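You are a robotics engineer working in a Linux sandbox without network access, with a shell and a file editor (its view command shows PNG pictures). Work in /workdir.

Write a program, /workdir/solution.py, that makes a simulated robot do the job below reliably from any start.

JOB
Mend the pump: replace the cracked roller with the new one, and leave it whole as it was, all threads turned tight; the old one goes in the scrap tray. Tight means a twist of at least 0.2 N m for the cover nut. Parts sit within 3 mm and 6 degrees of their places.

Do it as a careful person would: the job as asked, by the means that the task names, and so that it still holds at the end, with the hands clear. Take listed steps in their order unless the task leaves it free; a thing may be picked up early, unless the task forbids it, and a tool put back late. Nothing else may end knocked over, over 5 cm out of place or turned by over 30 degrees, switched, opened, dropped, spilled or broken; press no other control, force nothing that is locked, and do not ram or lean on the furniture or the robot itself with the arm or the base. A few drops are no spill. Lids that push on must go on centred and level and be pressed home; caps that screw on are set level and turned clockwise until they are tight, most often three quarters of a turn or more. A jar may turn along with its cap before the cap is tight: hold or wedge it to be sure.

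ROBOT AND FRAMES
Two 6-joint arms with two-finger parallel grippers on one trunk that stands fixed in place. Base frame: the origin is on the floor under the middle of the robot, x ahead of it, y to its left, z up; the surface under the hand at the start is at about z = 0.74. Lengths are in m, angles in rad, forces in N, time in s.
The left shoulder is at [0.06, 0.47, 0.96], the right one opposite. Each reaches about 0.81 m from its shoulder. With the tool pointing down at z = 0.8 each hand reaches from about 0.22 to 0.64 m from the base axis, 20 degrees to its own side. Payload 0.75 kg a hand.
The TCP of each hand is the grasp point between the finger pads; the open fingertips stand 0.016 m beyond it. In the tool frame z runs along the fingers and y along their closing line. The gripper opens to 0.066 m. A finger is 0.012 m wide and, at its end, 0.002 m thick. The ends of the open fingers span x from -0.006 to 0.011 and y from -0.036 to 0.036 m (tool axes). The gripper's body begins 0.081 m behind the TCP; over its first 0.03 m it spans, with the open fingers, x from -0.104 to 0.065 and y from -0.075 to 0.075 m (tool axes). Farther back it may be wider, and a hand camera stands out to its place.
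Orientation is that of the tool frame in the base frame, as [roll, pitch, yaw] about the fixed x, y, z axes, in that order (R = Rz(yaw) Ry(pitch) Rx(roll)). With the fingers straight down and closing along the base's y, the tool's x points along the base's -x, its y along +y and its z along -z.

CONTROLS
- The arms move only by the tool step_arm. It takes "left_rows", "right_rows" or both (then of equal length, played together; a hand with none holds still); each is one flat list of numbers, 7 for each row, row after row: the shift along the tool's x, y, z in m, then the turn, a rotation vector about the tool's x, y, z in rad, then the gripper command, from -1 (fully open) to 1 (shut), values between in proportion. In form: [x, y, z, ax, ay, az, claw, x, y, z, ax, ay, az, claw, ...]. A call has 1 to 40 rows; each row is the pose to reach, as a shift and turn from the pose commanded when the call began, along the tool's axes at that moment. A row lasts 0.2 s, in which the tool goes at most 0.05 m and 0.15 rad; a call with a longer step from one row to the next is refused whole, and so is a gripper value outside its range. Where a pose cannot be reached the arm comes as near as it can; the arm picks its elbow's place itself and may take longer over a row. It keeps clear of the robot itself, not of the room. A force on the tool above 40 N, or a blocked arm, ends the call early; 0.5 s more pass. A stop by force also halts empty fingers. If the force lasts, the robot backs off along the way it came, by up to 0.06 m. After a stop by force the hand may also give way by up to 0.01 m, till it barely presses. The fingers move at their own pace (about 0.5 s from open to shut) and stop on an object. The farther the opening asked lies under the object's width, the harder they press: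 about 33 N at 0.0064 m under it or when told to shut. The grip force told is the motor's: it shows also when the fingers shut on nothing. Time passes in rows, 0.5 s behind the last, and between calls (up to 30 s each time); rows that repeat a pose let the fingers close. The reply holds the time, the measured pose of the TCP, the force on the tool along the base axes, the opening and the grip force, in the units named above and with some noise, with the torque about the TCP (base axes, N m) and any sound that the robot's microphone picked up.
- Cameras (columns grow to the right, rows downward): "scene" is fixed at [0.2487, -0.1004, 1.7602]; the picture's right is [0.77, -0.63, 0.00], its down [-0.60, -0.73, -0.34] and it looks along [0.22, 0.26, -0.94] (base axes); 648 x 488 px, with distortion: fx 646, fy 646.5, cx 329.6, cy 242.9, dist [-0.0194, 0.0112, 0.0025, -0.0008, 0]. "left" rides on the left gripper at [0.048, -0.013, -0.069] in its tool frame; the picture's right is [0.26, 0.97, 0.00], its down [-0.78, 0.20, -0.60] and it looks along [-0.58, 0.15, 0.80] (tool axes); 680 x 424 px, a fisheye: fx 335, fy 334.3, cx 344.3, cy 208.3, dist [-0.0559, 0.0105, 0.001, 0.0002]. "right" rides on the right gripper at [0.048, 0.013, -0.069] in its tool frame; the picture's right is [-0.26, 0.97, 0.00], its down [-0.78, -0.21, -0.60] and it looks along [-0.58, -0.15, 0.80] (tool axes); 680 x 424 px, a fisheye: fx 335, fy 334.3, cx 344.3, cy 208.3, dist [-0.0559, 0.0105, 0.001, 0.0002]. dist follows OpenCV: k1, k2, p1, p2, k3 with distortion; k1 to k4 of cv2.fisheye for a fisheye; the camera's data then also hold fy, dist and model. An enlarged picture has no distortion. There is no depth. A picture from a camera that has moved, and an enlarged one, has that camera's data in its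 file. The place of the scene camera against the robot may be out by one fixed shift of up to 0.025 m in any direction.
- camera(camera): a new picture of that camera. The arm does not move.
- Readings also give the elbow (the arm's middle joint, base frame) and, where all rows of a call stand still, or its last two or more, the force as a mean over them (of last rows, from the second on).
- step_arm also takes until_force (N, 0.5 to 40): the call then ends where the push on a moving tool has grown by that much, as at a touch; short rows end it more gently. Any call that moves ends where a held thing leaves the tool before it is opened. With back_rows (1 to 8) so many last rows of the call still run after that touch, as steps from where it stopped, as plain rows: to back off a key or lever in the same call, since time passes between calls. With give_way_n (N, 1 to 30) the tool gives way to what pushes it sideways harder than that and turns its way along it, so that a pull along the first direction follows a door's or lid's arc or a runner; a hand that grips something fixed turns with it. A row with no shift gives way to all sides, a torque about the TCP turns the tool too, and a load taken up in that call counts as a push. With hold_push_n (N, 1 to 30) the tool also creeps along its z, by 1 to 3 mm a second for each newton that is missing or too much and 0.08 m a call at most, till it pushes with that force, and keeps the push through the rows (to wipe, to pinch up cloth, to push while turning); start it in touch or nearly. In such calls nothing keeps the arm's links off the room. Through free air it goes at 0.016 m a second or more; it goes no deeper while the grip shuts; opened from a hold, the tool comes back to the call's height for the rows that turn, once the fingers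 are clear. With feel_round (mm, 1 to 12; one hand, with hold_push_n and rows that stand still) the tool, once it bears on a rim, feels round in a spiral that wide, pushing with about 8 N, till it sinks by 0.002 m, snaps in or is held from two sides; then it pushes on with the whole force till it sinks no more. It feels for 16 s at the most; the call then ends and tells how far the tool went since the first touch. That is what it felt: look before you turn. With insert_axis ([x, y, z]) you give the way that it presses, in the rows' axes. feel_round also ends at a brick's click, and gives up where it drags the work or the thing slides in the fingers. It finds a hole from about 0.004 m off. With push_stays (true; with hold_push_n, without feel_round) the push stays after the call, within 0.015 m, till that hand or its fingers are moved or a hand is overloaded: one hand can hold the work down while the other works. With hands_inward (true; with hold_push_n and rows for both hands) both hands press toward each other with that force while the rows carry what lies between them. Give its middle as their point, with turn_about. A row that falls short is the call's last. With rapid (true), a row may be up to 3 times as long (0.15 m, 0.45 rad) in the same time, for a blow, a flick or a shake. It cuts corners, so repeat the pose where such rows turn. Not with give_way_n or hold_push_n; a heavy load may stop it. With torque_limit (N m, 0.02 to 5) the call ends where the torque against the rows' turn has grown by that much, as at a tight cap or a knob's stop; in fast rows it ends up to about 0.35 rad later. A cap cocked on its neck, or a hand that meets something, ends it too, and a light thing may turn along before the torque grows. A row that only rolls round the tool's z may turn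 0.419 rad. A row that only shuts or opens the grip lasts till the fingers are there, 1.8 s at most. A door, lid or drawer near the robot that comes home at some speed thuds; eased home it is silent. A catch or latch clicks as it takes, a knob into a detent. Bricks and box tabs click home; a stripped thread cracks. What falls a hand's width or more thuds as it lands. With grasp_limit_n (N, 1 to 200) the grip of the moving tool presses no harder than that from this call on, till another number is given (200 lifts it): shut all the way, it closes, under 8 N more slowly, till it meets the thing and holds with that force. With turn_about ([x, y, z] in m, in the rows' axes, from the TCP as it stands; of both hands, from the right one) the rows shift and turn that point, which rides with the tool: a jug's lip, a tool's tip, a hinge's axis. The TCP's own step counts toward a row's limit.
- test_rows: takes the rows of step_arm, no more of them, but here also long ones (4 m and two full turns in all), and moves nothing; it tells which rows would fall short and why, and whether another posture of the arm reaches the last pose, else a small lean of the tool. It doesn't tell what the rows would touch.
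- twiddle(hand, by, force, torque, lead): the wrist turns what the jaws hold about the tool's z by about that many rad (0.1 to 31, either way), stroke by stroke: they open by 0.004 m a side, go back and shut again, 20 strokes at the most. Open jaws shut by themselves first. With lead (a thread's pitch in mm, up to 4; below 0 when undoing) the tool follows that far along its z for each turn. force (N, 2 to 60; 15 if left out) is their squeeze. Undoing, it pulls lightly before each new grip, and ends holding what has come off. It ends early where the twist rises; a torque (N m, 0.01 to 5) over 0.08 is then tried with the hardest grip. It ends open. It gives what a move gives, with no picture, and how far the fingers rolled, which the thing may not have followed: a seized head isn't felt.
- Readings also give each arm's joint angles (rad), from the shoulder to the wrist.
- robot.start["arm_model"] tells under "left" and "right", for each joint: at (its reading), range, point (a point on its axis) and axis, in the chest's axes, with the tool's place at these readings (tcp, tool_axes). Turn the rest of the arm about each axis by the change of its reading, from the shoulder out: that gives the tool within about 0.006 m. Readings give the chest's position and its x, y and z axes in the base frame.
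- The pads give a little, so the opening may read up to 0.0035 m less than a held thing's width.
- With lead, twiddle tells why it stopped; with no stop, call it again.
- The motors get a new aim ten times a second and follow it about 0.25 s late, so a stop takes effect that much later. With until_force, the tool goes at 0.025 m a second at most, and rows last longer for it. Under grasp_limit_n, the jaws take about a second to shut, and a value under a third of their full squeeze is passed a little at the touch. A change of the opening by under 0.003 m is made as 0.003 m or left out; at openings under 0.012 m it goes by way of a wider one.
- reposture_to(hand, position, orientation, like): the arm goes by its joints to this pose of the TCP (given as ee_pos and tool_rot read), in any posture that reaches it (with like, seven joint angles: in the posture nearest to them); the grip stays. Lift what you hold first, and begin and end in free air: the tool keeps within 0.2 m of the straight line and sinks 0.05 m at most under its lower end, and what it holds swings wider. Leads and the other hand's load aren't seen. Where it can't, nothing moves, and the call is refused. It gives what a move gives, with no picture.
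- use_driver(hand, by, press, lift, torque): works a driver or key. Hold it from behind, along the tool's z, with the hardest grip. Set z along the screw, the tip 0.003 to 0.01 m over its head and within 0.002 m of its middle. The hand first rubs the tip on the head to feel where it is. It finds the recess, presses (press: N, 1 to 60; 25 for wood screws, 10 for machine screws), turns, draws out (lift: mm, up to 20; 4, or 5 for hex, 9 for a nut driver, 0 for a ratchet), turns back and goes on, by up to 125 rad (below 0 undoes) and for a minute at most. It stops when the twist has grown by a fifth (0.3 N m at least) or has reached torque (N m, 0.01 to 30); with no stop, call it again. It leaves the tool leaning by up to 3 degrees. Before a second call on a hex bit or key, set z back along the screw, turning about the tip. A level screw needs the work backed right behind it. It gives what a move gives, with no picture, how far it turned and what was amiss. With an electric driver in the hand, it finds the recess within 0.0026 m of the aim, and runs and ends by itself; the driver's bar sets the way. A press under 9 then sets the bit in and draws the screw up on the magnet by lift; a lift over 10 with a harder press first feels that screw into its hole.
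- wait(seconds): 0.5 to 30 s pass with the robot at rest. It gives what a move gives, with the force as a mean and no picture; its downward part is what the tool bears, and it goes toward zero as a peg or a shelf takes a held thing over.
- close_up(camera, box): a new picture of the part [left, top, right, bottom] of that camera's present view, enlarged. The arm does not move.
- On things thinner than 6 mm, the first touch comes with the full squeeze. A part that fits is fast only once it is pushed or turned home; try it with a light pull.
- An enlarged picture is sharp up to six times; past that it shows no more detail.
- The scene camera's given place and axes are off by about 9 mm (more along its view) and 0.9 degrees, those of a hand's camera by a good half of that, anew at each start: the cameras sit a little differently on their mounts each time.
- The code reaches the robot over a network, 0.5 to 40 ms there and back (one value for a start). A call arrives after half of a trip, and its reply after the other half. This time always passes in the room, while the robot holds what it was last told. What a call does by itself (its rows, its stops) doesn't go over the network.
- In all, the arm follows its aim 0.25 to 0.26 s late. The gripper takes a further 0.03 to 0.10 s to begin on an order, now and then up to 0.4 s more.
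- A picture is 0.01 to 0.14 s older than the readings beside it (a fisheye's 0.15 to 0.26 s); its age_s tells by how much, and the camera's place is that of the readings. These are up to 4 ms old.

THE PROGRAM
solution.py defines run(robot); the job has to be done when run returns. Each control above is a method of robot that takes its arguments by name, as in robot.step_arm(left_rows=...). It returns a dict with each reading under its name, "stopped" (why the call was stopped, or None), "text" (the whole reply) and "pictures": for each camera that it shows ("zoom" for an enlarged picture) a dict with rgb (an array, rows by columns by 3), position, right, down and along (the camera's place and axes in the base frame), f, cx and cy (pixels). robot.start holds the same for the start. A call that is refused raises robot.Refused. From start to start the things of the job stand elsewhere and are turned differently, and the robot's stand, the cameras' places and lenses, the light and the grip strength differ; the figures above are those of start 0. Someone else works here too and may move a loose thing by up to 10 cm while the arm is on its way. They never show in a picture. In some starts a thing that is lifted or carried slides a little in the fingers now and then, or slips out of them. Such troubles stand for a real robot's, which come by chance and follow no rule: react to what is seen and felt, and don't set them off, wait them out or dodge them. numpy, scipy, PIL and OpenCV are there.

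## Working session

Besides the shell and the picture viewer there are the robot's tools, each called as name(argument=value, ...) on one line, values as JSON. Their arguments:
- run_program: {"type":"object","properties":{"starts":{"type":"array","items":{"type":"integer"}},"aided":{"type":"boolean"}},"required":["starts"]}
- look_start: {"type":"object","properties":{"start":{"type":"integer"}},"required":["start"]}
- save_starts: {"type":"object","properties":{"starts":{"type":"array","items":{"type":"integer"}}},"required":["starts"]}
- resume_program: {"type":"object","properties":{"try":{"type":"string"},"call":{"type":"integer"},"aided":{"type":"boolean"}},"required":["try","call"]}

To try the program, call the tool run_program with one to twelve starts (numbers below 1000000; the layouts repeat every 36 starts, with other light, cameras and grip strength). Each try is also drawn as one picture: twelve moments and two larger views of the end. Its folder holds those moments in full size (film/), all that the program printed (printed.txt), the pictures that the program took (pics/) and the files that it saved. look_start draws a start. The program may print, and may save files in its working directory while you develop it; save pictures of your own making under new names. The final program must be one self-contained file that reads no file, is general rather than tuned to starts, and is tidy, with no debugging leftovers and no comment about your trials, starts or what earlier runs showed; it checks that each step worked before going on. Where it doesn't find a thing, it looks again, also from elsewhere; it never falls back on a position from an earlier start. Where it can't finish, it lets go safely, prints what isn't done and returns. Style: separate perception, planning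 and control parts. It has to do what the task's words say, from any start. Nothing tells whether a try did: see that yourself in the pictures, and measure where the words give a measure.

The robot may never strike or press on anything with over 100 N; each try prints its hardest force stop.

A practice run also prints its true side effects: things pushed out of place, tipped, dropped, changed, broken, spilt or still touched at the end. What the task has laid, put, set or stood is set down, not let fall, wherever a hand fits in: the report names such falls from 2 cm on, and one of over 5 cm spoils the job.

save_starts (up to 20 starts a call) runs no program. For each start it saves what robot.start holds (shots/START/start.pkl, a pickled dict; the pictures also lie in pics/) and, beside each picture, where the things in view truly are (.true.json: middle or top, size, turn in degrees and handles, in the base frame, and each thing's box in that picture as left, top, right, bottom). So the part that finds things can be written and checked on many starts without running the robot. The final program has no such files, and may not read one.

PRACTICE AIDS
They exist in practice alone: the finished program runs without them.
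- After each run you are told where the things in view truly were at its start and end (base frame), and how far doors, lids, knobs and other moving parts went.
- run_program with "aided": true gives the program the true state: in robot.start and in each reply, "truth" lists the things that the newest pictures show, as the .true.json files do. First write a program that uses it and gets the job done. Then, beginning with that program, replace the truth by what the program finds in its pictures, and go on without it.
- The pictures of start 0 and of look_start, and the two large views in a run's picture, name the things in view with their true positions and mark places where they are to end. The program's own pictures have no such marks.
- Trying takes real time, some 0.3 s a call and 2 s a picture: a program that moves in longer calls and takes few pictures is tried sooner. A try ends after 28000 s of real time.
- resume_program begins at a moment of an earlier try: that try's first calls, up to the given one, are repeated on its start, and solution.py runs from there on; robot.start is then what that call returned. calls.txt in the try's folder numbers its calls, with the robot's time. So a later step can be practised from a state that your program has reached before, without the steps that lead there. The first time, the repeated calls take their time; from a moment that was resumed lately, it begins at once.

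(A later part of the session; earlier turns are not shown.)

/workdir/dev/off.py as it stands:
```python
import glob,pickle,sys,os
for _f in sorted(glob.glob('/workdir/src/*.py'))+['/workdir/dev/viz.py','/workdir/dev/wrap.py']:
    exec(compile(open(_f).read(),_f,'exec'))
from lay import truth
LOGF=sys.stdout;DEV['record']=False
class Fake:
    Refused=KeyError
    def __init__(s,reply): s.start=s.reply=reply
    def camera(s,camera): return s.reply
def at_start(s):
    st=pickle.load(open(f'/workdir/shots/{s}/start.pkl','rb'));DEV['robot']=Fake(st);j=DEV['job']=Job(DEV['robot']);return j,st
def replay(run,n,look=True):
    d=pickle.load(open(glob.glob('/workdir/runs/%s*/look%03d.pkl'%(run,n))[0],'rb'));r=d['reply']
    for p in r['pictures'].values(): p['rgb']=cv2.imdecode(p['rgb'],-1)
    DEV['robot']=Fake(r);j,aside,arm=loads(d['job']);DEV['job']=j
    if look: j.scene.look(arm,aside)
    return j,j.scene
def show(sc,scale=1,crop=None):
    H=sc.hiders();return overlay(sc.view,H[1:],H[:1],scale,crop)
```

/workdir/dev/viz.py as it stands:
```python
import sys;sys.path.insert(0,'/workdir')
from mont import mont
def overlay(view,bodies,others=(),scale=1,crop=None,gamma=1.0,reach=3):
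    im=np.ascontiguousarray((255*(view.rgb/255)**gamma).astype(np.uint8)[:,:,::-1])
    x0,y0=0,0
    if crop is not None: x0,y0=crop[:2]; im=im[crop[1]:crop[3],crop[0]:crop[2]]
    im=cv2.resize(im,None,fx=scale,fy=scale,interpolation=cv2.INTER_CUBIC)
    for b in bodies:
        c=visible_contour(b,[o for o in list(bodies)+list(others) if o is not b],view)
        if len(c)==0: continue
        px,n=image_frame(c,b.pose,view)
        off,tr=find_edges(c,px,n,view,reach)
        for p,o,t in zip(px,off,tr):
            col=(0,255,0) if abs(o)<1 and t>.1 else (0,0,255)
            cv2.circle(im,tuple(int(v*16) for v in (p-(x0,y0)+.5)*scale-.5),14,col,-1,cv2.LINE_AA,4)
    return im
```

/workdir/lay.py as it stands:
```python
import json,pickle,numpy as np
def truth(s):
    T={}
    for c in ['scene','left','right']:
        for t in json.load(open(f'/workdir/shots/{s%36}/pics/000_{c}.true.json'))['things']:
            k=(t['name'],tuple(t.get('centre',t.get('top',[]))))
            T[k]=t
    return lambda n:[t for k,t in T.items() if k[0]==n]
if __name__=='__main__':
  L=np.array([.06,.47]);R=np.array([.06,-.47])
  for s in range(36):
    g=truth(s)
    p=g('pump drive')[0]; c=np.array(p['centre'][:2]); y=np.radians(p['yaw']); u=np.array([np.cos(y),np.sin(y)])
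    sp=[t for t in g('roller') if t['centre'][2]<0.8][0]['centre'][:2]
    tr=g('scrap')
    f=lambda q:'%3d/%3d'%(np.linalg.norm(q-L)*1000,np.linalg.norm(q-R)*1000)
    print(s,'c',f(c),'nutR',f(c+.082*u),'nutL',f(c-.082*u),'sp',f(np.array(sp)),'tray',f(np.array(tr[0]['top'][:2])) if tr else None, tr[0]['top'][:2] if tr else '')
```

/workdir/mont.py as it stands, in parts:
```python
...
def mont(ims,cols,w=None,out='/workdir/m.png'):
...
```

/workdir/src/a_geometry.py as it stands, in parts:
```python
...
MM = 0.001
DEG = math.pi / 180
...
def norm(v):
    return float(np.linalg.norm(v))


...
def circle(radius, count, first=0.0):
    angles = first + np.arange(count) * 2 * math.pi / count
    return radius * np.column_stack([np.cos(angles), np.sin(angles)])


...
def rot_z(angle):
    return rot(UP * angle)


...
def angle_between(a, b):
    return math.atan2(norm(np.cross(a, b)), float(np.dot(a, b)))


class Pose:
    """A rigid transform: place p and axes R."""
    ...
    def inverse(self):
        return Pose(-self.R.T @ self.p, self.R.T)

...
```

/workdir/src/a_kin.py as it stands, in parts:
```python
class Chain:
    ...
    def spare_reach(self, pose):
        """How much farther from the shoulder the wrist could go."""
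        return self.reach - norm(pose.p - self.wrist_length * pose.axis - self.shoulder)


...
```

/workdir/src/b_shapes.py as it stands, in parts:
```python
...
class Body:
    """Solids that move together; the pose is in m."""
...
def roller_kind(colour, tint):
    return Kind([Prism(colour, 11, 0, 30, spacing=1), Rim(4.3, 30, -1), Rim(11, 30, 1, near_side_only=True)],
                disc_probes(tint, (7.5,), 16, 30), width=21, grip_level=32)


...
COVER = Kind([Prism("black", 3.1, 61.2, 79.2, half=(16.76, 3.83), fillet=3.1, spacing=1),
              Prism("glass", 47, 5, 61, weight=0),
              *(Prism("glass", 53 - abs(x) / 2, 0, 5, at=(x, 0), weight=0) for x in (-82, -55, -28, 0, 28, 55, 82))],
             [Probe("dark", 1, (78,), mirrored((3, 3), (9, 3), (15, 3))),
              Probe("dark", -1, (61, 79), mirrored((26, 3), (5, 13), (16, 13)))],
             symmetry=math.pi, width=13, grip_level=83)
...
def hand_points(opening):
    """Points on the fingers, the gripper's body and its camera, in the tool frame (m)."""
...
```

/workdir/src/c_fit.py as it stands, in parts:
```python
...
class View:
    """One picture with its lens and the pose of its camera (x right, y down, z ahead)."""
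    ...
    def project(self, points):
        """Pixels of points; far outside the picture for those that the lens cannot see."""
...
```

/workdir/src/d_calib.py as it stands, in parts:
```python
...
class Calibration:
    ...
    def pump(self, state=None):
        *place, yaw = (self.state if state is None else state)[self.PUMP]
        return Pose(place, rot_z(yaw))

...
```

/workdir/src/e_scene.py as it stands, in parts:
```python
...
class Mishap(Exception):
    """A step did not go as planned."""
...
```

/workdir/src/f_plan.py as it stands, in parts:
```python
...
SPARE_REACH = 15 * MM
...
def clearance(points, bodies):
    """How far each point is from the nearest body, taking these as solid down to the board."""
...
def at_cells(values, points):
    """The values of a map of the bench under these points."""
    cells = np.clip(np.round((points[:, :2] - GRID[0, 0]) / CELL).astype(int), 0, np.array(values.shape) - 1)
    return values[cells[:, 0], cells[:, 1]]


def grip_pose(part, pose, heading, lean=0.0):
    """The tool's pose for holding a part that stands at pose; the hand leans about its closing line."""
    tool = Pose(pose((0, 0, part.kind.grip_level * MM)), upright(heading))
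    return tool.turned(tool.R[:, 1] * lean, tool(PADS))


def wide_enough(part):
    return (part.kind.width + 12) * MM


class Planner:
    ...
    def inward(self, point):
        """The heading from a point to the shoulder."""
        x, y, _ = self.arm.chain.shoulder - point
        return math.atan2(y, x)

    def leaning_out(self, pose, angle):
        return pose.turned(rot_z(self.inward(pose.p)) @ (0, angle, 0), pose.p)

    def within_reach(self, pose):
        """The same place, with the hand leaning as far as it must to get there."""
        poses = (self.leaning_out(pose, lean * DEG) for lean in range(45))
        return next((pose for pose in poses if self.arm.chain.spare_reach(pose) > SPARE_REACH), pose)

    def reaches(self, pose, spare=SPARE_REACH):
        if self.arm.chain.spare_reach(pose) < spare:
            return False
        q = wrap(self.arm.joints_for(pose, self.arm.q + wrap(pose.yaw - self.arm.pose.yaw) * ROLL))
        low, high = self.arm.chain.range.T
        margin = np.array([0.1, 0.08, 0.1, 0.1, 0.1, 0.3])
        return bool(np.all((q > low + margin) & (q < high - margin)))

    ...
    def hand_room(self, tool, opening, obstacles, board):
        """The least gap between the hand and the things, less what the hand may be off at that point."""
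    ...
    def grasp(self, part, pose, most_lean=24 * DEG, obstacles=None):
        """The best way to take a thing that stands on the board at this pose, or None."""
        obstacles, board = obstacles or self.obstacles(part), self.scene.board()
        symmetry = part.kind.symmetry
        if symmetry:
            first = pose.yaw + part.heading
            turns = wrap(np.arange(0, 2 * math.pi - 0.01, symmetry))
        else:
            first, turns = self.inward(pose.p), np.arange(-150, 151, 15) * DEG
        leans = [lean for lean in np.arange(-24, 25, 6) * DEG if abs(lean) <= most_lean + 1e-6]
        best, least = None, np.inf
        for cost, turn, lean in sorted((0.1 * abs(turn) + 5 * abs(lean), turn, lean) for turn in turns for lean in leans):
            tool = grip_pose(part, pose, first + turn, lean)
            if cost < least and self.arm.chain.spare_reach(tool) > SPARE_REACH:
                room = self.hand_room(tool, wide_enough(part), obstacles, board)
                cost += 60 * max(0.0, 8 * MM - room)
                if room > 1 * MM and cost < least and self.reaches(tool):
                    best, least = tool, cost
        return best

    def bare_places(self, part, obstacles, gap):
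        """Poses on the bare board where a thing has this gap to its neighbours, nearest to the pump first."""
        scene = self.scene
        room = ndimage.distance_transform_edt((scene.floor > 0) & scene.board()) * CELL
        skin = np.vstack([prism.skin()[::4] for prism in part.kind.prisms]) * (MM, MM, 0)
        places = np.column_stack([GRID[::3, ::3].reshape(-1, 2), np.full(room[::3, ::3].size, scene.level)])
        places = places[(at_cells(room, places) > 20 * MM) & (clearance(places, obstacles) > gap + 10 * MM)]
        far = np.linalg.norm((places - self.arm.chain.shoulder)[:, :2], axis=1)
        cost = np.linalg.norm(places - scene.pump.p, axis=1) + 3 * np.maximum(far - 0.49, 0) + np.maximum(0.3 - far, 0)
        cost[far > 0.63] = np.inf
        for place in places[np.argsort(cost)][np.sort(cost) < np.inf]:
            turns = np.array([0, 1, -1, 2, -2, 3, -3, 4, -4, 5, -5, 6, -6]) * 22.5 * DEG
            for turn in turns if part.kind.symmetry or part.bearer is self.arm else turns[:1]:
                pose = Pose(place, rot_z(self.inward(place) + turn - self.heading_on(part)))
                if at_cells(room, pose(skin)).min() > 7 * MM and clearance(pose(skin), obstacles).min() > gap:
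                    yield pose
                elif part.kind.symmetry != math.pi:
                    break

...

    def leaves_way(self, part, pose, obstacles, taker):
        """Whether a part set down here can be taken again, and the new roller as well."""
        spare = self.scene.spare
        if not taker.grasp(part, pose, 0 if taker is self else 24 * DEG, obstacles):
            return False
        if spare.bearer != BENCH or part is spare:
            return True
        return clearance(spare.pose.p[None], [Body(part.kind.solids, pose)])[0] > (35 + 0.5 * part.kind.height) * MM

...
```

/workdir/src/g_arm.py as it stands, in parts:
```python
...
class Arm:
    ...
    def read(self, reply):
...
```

```bash
cd /workdir; python3 - <<'E'
def sub(f,a,b):
    s=open(f).read();assert a in s,(f,a);open(f,'w').write(s.replace(a,b,1))
s=open('src/f_plan.py').read()
a=s.index('    def bare_places');b=s.index('    def leaves_way')
s=s[:a]+'''    def bare_places(self, part, obstacles, gap, radius):
        """Poses on the bare board where a thing has this gap to its neighbours, nearest to the pump first."""
        scene = self.scene
        room = ndimage.distance_transform_edt((scene.floor > 0) & scene.board()) * CELL
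        skin = np.vstack([prism.skin()[::4] for prism in part.kind.prisms]) * (MM, MM, 0)
        places = np.column_stack([GRID[::3, ::3].reshape(-1, 2), np.full(room[::3, ::3].size, scene.level)])
        far = np.linalg.norm((places - self.arm.chain.shoulder)[:, :2], axis=1)
        places = places[(far > 0.24) & (far < radius) & (at_cells(room, places) > 20 * MM)
                        & (clearance(places, obstacles) > gap + 10 * MM)]
        heading = part.pose.inverse().yaw if part.bearer is self.arm else part.heading
        for place in places[np.argsort(np.linalg.norm(places - scene.pump.p, axis=1))]:
            for turn in sorted(np.arange(-135, 136, 22.5) * DEG, key=abs):
                pose = Pose(place, rot_z(self.inward(place) + turn - heading))
                if at_cells(room, pose(skin)).min() > 7 * MM and clearance(pose(skin), obstacles).min() > gap:
                    yield pose
                elif part.kind is not COVER:
                    break

    def parking(self, part, taker=None):
        """Where to set a part down so that this arm can take it again, or the other arm's planner, the taker."""
        scene, board = self.scene, self.scene.board()
        obstacles = self.obstacles(part)
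        if scene.cover.bearer == PUMP and part is not scene.cover:
            obstacles.append(Body(COVER.solids, self.parking(scene.cover)))
        grip = part.pose.inverse() if part.bearer is self.arm else grip_pose(part, Pose(), part.heading)
        for gap, room, radius in ((24, 8, 0.53), (16, 5, 0.56), (10, 2, 0.63)):
            for pose in self.bare_places(part, obstacles, gap * MM, radius):
                tool = self.within_reach(pose @ grip) if taker else pose @ grip
                if (self.arm.chain.spare_reach(tool) > SPARE_REACH
                        and angle_between(tool.axis, (pose @ grip).axis) < 12 * DEG
                        and (not taker or taker.arm.chain.spare_reach(taker.leaning_out(pose @ grip, 15 * DEG)) > 0)
                        and self.hand_room(tool, wide_enough(part), obstacles, board) > room * MM
                        and self.reaches(tool) and self.leaves_way(part, pose, obstacles, taker or self)):
                    return tool @ grip.inverse()
        raise Mishap(f"there is no room to set down the {part.name}")

'''+s[b:]
s=s.replace("np.arange(-150, 151, 15) * DEG","np.arange(-150, 151, 6) * DEG").replace("np.arange(-24, 25, 6) * DEG","np.arange(-24, 25, 4) * DEG")
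open('src/f_plan.py','w').write(s)
sub('src/b_shapes.py','width=21, grip_level=32)','width=21, grip_level=34)')
E
python3 - <<'E'
exec(open('/workdir/dev/off.py').read())
ims=[]
for s,side in ((31,'left'),(9,'left'),(35,'right'),(11,'right')):
    st=pickle.load(open(f'/workdir/shots/{s}/start.pkl','rb'));v=View(st['pictures']['scene']);T=Pose(st[side+'_ee_pos'],Rotation.from_euler('xyz',st[side+'_tool_rot']).as_matrix())
    im=cv2.resize((255*(v.rgb/255)**.6).astype(np.uint8)[:,:,::-1],None,fx=2.5,fy=2.5,interpolation=cv2.INTER_CUBIC)
    for p in v.project(T(hand_points(.066))): cv2.circle(im,tuple((p*2.5).astype(int)),1,(0,0,255),-1)
    c=(v.project(T((0,0,-.06)))*2.5).astype(int);im=cv2.copyMakeBorder(im,250,250,250,250,0);ims.append(im[c[1]:c[1]+500,c[0]:c[0]+500])
mont(ims,4,450);os.rename('/workdir/m.png','/workdir/m2.png')
E
timeout 500 python3 -u dev/t17.py | paste - - 
```

```text
0  hand0 Rg0 R3 spare 0 h0 room 19 far 516 3s	1  L13 spare 0 h-78 room 8 far 519 5s
2  L14 spare 0 h0 room 29 far 498 3s	3  L12 spare 0 h0 room 22 far 526 6s
4  L18 spare 0 h0 room 16 far 529 5s	5  L27 spare 0 h0 room 26 far 518 7s
6  L21 spare 0 h0 room 44 far 576 13s	7  L26 spare 0 h0 room 14 far 511 3s
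8 slide [-58.  33.] hand0 Rg0 R19 spare 0 h0 room 21 far 521 4s	9  L10 spare 0 h0 room 26 far 461 2s
10  L17 spare 0 h36 room 11 far 519 4s	11 slide [-21.  -6.] L19 spare 0 h-18 room 8 far 545 4s
12 slide [-40.   0.] hand0 Rg0 R3 spare 0 h0 room 24 far 512 8s	13  L0 spare 0 h0 room 12 far 529 3s
14  hand0 Rg0 R0 spare 0 h0 room 26 far 527 6s	15 slide [-15.  -0.] hand0 Rg0 R0 spare 0 h0 room 28 far 570 5s
16  L24 spare 0 h0 room 12 far 527 2s	17  L9 spare 0 h0 room 15 far 434 2s
18  hand0 Rg0 R0 spare 3 h-60 room 6 far 549 1s	19  L10 spare 12 h0 room 9 far 520 3s
20  L16 spare 0 h0 room 27 far 487 4s	21  L24 spare 0 h0 room 8 far 500 2s
22  L0 spare 0 h0 room 23 far 481 2s	23  L3 spare 0 h0 room 20 far 502 4s
24  L30 spare 7 h35 room 1 far 528 6s	25  L26 spare 0 h0 room 26 far 528 3s
26  L15 spare 0 h-144 room 4 far 489 6s	27 slide [-19.   0.] hand0 Rg0 R0 spare 0 h0 room 25 far 525 3s
28 slide [-63.  -0.] hand0 Rg24 R27 spare 0 h0 room 28 far 558 7s	29 slide [-43. -12.] hand0 Rg0 R0 spare 0 h0 room 16 far 453 5s
30  L1 spare 0 h0 room 22 far 484 3s	31 slide [-9. -9.] hand0 Rg0 R0 spare 0 h0 room 26 far 500 2s
32  L12 spare 0 h0 room 25 far 500 3s	33  L0 spare 0 h0 room 47 far 518 1s
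34  L29 spare 0 h0 room 11 far 469 3s	35 slide [-53.  -0.] hand0 Rg0 R2 spare 16 h-6 room 10 far 517 3s
```

View /workdir/m2.png

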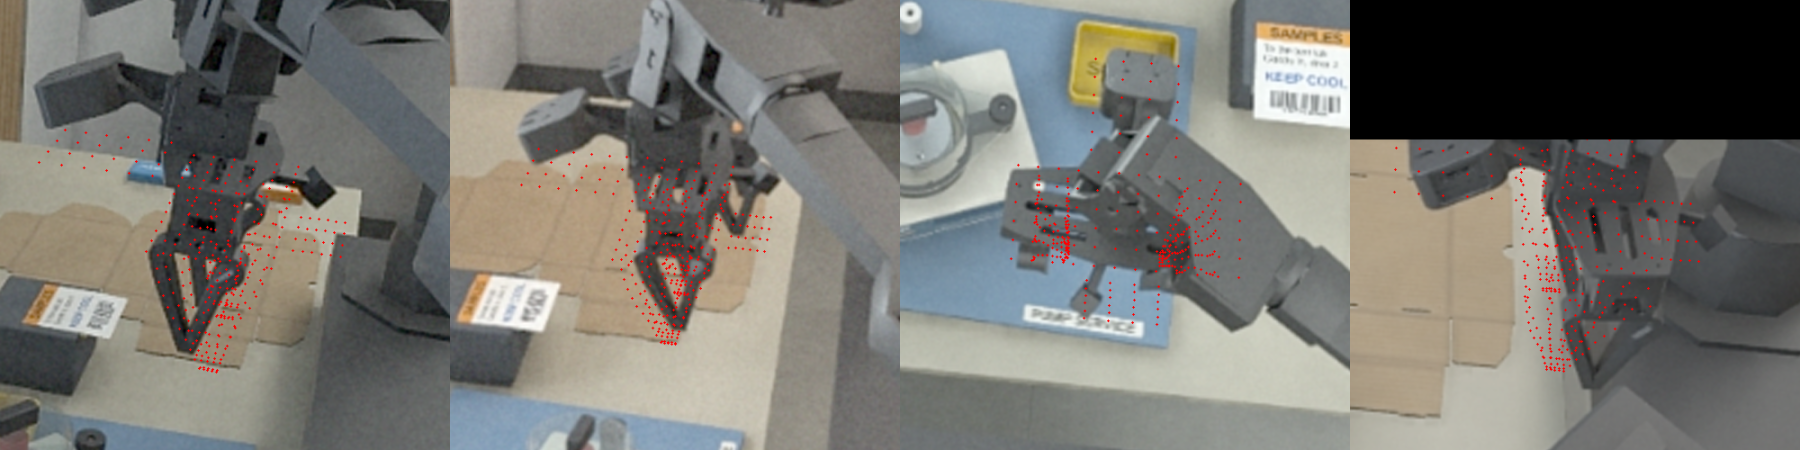

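```bash
cd /workdir; ls; wc -l src/*.py dev/wrap.py; cat src/h_hand.py
```

```text
build.py
dev
lay.py
lg.sh
m.png
m2.png
mont.py
pics
runs
shots
solution.py
src
start0
  107 src/a_geometry.py
   57 src/a_kin.py
  301 src/b_shapes.py
  193 src/c_fit.py
   80 src/c_search.py
   76 src/d_calib.py
  236 src/e_scene.py
  214 src/f_plan.py
  129 src/g_arm.py
  293 src/h_hand.py
  180 src/i_job.py
  125 dev/wrap.py
 1991 total


# ============================================================================ control: the skills of a hand

THREAD = 6 * MM
STROKES_PER_THREAD = 36
TIGHT, TIGHT_ENOUGH = 0.34, 0.25
NUDGES = np.vstack([np.zeros((2, 2)), circle(1.5 * MM, 4)[[0, 2, 1, 3]]])


class Hand:
    """What one hand can do. Each skill raises Mishap where it does not come off."""

    def __init__(self, arm, scene):
        self.arm, self.scene, self.plan = arm, scene, Planner(arm, scene)

    # ---- going and looking

    def travel(self, target):
        *way, last = self.plan.route(target) if self.scene.pump else [target]
        for pose in way:
            self.arm.move(pose, rest=0)
        self.arm.move(last, 0.02, rest=3)

    def rise(self, height):
        self.arm.move(self.plan.within_reach(self.arm.pose.raised(height)), 0.01)

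    def rest(self):
        self.travel(REST[self.arm.side])

    def calibrate(self):
        """Find how the camera sits on the hand, against a background on which the fingertips show."""
        if self.arm.side in self.scene.calibration.mounts:
            return
        self.arm.set_grip(FULL_OPENING)
        fits = []
        for pose in self.plan.viewpoints():
            self.travel(pose)
            fits.append(self.scene.see_mount(self.arm))
            if fits[-1][0] > 0.78:
                break
        self.scene.calibration.mounts[self.arm.side] = max(fits, key=lambda fit: fit[0])[1]

    def search(self, *things, views=1):
        """Look from one viewpoint after another till these things have been seen, and the pump so many times."""
        missing = list(things)
        for pose in self.plan.viewpoints():
            self.travel(pose)
            views -= self.scene.look(self.arm)
            missing = [thing for thing in missing if not (self.scene.pump and self.scene.see_on_bench(thing))]
            if not missing and views <= 0:
                return
        raise Mishap(f"the {missing[0].name if missing else 'pump'} is not to be found")

    def look_at_pump(self, aside=None):
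        if not self.scene.look(self.arm, aside):
            raise Mishap("the pump does not show")
        held = self.scene.held_by(self.arm)
        if held:
            self.check_grip(held)
            self.scene.see_in_hand(held)

    def look_at(self, thing):
        self.scene.look(self.arm)
        if not self.scene.see_on_bench(thing):
            thing.bearer = None
            raise Mishap(f"the {thing.name} is no longer where it was")

    def close_in(self, goal, look):
        """Go to a pose that depends on what is seen, till a look from there agrees with it."""
        for _ in range(4):
            target = goal()
            self.travel(self.plan.within_reach(target))
            look()
            if norm((goal().p - target.p)[:2]) < 7 * MM:
                return
        raise Mishap("the goal keeps moving")

    def over_seat(self, part):
        self.arm.set_grip(wide_enough(part))
        self.close_in(lambda: self.plan.seat_grip(part).raised(HOVER), lambda: self.look_at_pump(part))

    # ---- taking and putting

    def check_grip(self, part):
        if abs(self.arm.opening - part.kind.width * MM) > 3 * MM:
            raise Mishap(f"the {part.name} is not in the fingers as it should be")

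    def grip(self, part, goal, look):
        """Come down round a part, make sure that it is still there, and shut the fingers on it."""
        target = goal()
        self.arm.settle(target.raised(20 * MM), within=1.2 * MM, height=3 * MM)
        self.arm.settle(target)
        look()
        if norm(goal().p - target.p) > 4 * MM:
            raise Mishap(f"the {part.name} has moved")
        self.arm.settle(goal())
        self.arm.set_grip(SHUT, 3)
        self.check_grip(part)

    def hold(self, part):
        pose = self.scene.pose_of(part)
        self.scene.put(part, self.arm, pose)
        part.pose = part.pose.shifted(part.pose.p * (0, -1, 0))

    def foot_level(self, part):
        return self.scene.pump.inverse()(self.scene.pose_of(part).p)[2]

    def take_from_pump(self, part):
        self.over_seat(part)
        self.grip(part, lambda: self.plan.seat_grip(part), lambda: self.look_at_pump(part))
        self.hold(part)
        self.draw_off(part)

    def draw_off(self, part):
        """Lift a part straight off its pin or stud."""
        start = self.arm.pose
        for _ in range(12):
            if self.foot_level(part) > part.entry + 4 * MM:
                return self.check_grip(part)
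            risen = self.arm.pose.p[2] - start.p[2]
            self.arm.move(start.raised(risen + (5 if risen < 4 * MM else 10) * MM), 0.003, rest=1)
        raise Mishap(f"the {part.name} does not come off")

    def take_from_bench(self, part):
        """Pick a part up; tells whether the hand could stand upright for it."""
        def goal():
            nonlocal chosen, standing
            if not chosen or norm(part.pose.p - standing.p) > 6 * MM:
                chosen, standing = self.plan.grasp(part, part.pose), part.pose
            if not chosen:
                raise Mishap(f"there is no way to get at the {part.name}")
            return chosen.shifted(part.pose.p - standing.p).spun(
                wrap(part.pose.yaw - standing.yaw, part.kind.symmetry) if part.kind.symmetry else 0)

        if part.bearer != BENCH:
            self.search(part)
        chosen = standing = None
        self.arm.set_grip(wide_enough(part))
        self.close_in(lambda: goal().raised(HOVER), lambda: self.look_at(part))
        self.grip(part, goal, lambda: self.look_at(part))
        self.hold(part)
        self.rise(25 * MM)
        self.check_grip(part)
        return angle_between(chosen.axis, -UP) < 3 * DEG

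    def set_down(self, part, tool):
        """Lower the held part till the ground takes it, at about this pose of the tool, and let go."""
        self.travel(self.plan.within_reach(tool.raised(22 * MM)))
        self.check_grip(part)
        self.arm.settle(tool.raised(8 * MM), within=2 * MM, height=2 * MM)
        for depth in np.arange(1, 14, 3) * MM:
            self.arm.move(tool.raised(-depth), 0.003, rest=1, free=False)
            if self.arm.pose.p[2] - tool.p[2] + depth > 3 * MM:
                break
        self.check_grip(part)
        pose = self.scene.pose_of(part)
        self.arm.let_go(wide_enough(part))
        self.scene.put(part, BENCH, Pose(pose.p, swing(pose.axis, UP) @ pose.R))
        self.rise(HOVER)

    def park(self, part, taker=None):
        self.set_down(part, self.plan.parking(part, taker) @ part.pose.inverse())
        self.look_at(part)

    def put_in_pump(self, part, above_seat=0.0, push=6 * MM):
        """Lead the held part over its pin or stud and down to rest; push is how far the aim may lead it."""
        def tool(level, nudge=(0, 0)):
            seated = self.plan.seated(part).shifted((*nudge, level - part.seat.p[2]))
            return seated @ part.pose.inverse()

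        rest = part.seat.p[2] + above_seat
        self.close_in(lambda: tool(self.scene.pump_height + 22 * MM), self.look_at_pump)
        for nudge in NUDGES:
            self.close_in(lambda: tool(part.entry + 12 * MM), self.look_at_pump)
            self.arm.settle(tool(part.entry + 4 * MM, nudge), within=0.5 * MM)
            if self.lower(part, lambda level: tool(level, nudge), rest, push):
                break
            self.draw_off(part)
        else:
            raise Mishap(f"the {part.name} does not go on")
        self.check_grip(part)
        self.arm.let_go(wide_enough(part))
        part.bearer, part.pose = PUMP, part.seat.raised(above_seat)

    def lower(self, part, tool, rest, push):
        """Go down in stages; tells whether the part got to rest rather than stood on something."""
        level = part.entry + 3 * MM
        while True:
            level = min(max(level - 6 * MM, rest - 2.5 * MM), level - 2.5 * MM)
            self.arm.move(tool(level), 0.003, rest=1, free=False)
            foot = self.foot_level(part)
            if foot - level > (push if foot < part.entry - 4 * MM else 5 * MM) or level < rest - push + 4 * MM:
                return abs(foot - rest) < 2.2 * MM

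    def offset_from_seat(self, part):
        """How far a part is from its seat, seen from where the hand is or else from a little higher."""
        for _ in range(3):
            self.look_at_pump(part)
            offset = self.scene.see_on_pump(part)
            if offset is not None:
                return offset
            self.rise(15 * MM)
        raise Mishap(f"the {part.name} does not show in its place")

    # ---- turning the nuts

    def nut_height(self, nut):
        nut.pose = nut.seat.raised(float(np.clip(self.offset_from_seat(nut)[2], 0, THREAD)))
        return nut.pose.p[2] - nut.seat.p[2]

    def begin_stroke(self, nut, way):
        """Open fingers round the nut, turned back by half a stroke; way is 1 to undo and -1 to do up."""
        self.arm.settle(self.plan.seat_grip(nut).spun(-way * STROKE / 2))
        return self.arm.slack()

    def spin(self, nut, way, strokes=4):
        """Turn a nut by some quick strokes of the wrist, with a light grip."""
        start = self.begin_stroke(nut, way)
        aims = [start + way * STROKE * third / 3 * ROLL for third in (0, 1, 2, 3, 3, 3, 2, 1, 0, 0)]
        grips = [(NUT.width - (4 if way > 0 else 2.5)) * MM] * 5 + [(NUT.width + 7) * MM] * 5
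        if not self.arm.send(aims * strokes, grips * strokes, may_stop=True):
            self.arm.let_go(grips[-1])

    def unscrew(self, nut):
        """Turn a nut till it has risen by its thread and rises no more."""
        self.over_seat(nut)
        self.arm.settle(self.plan.seat_grip(nut))
        height = self.nut_height(nut)
        for _ in range(14):
            before = height
            self.spin(nut, 1)
            self.spin(nut, 1)
            height = self.nut_height(nut)
            if height > THREAD - 1 * MM and height - before < 0.6 * MM:
                return
        raise Mishap(f"the {nut.name} does not come loose")

    def run_down(self, nut):
        """Spin a nut down to within about a turn of its seat."""
        for _ in range(12):
            left = int((self.nut_height(nut) - 1 * MM) / THREAD * STROKES_PER_THREAD)
            if left < 3:
                return
            for strokes in (min(left, 4), min(left - 4, 4)):
                if strokes > 0:
                    self.spin(nut, -1, strokes)
        raise Mishap(f"the {nut.name} does not take its thread")

    def tighten(self, nut):
        """Turn a nut stroke by stroke till it meets the cover, then slowly till it is tight."""
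        bearing = False
        for _ in range(24):
            start = self.begin_stroke(nut, -1)
            self.arm.send([start] * 3, [SHUT] * 3)
            self.check_grip(nut)
            if bearing:
                twist = self.wring()
                bearing = twist > 0.12
            else:
                twist = 0.0
                aims = [start - STROKE * sixth / 6 * ROLL for sixth in range(1, 7)]
                bearing = not self.arm.send(aims, may_stop=True, torque_limit=0.15)
            self.arm.let_go((NUT.width + 7) * MM)
            if twist >= TIGHT_ENOUGH:
                nut.fitted()
                return
        raise Mishap(f"the {nut.name} does not get tight")

    def wring(self):
        """Twist the gripped nut in small steps, and tell the twist that it bore in the end (N m)."""
        self.arm.send([self.arm.aim] * 3)
        zero, twists = self.arm.torque[2], []
        for _ in range(int(STROKE / (1.5 * DEG))):
            self.arm.send([self.arm.aim - 1.5 * DEG * ROLL] * 3)
            twists.append(self.arm.torque[2] - zero)
            if np.mean(twists[-2:]) > TIGHT or np.sum(np.array(twists) > TIGHT_ENOUGH) > 10:
                break
        return float(np.mean(twists[-2:]))

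    def slide_pump(self, shift):
        """Slide the pump on the board, held by the near nut; tells how far it went."""
        nut = self.scene.nuts[0]
        self.over_seat(nut)
        self.grip(nut, lambda: self.plan.seat_grip(nut), lambda: self.look_at_pump(nut))
        start, pump = self.arm.pose, self.scene.pump
        self.arm.move(start.shifted(shift * (1, 1, 0)), 0.003, free=False)
        self.arm.let_go(wide_enough(nut))
        self.scene.pump = pump.shifted((self.arm.pose.p - start.p) * (1, 1, 0))
        self.scene.calibration.doubt_pump(4 * MM, 3 * DEG, self.scene.pump)
        self.rise(HOVER)
        self.look_at_pump()
        return self.scene.pump.p - pump.p
```

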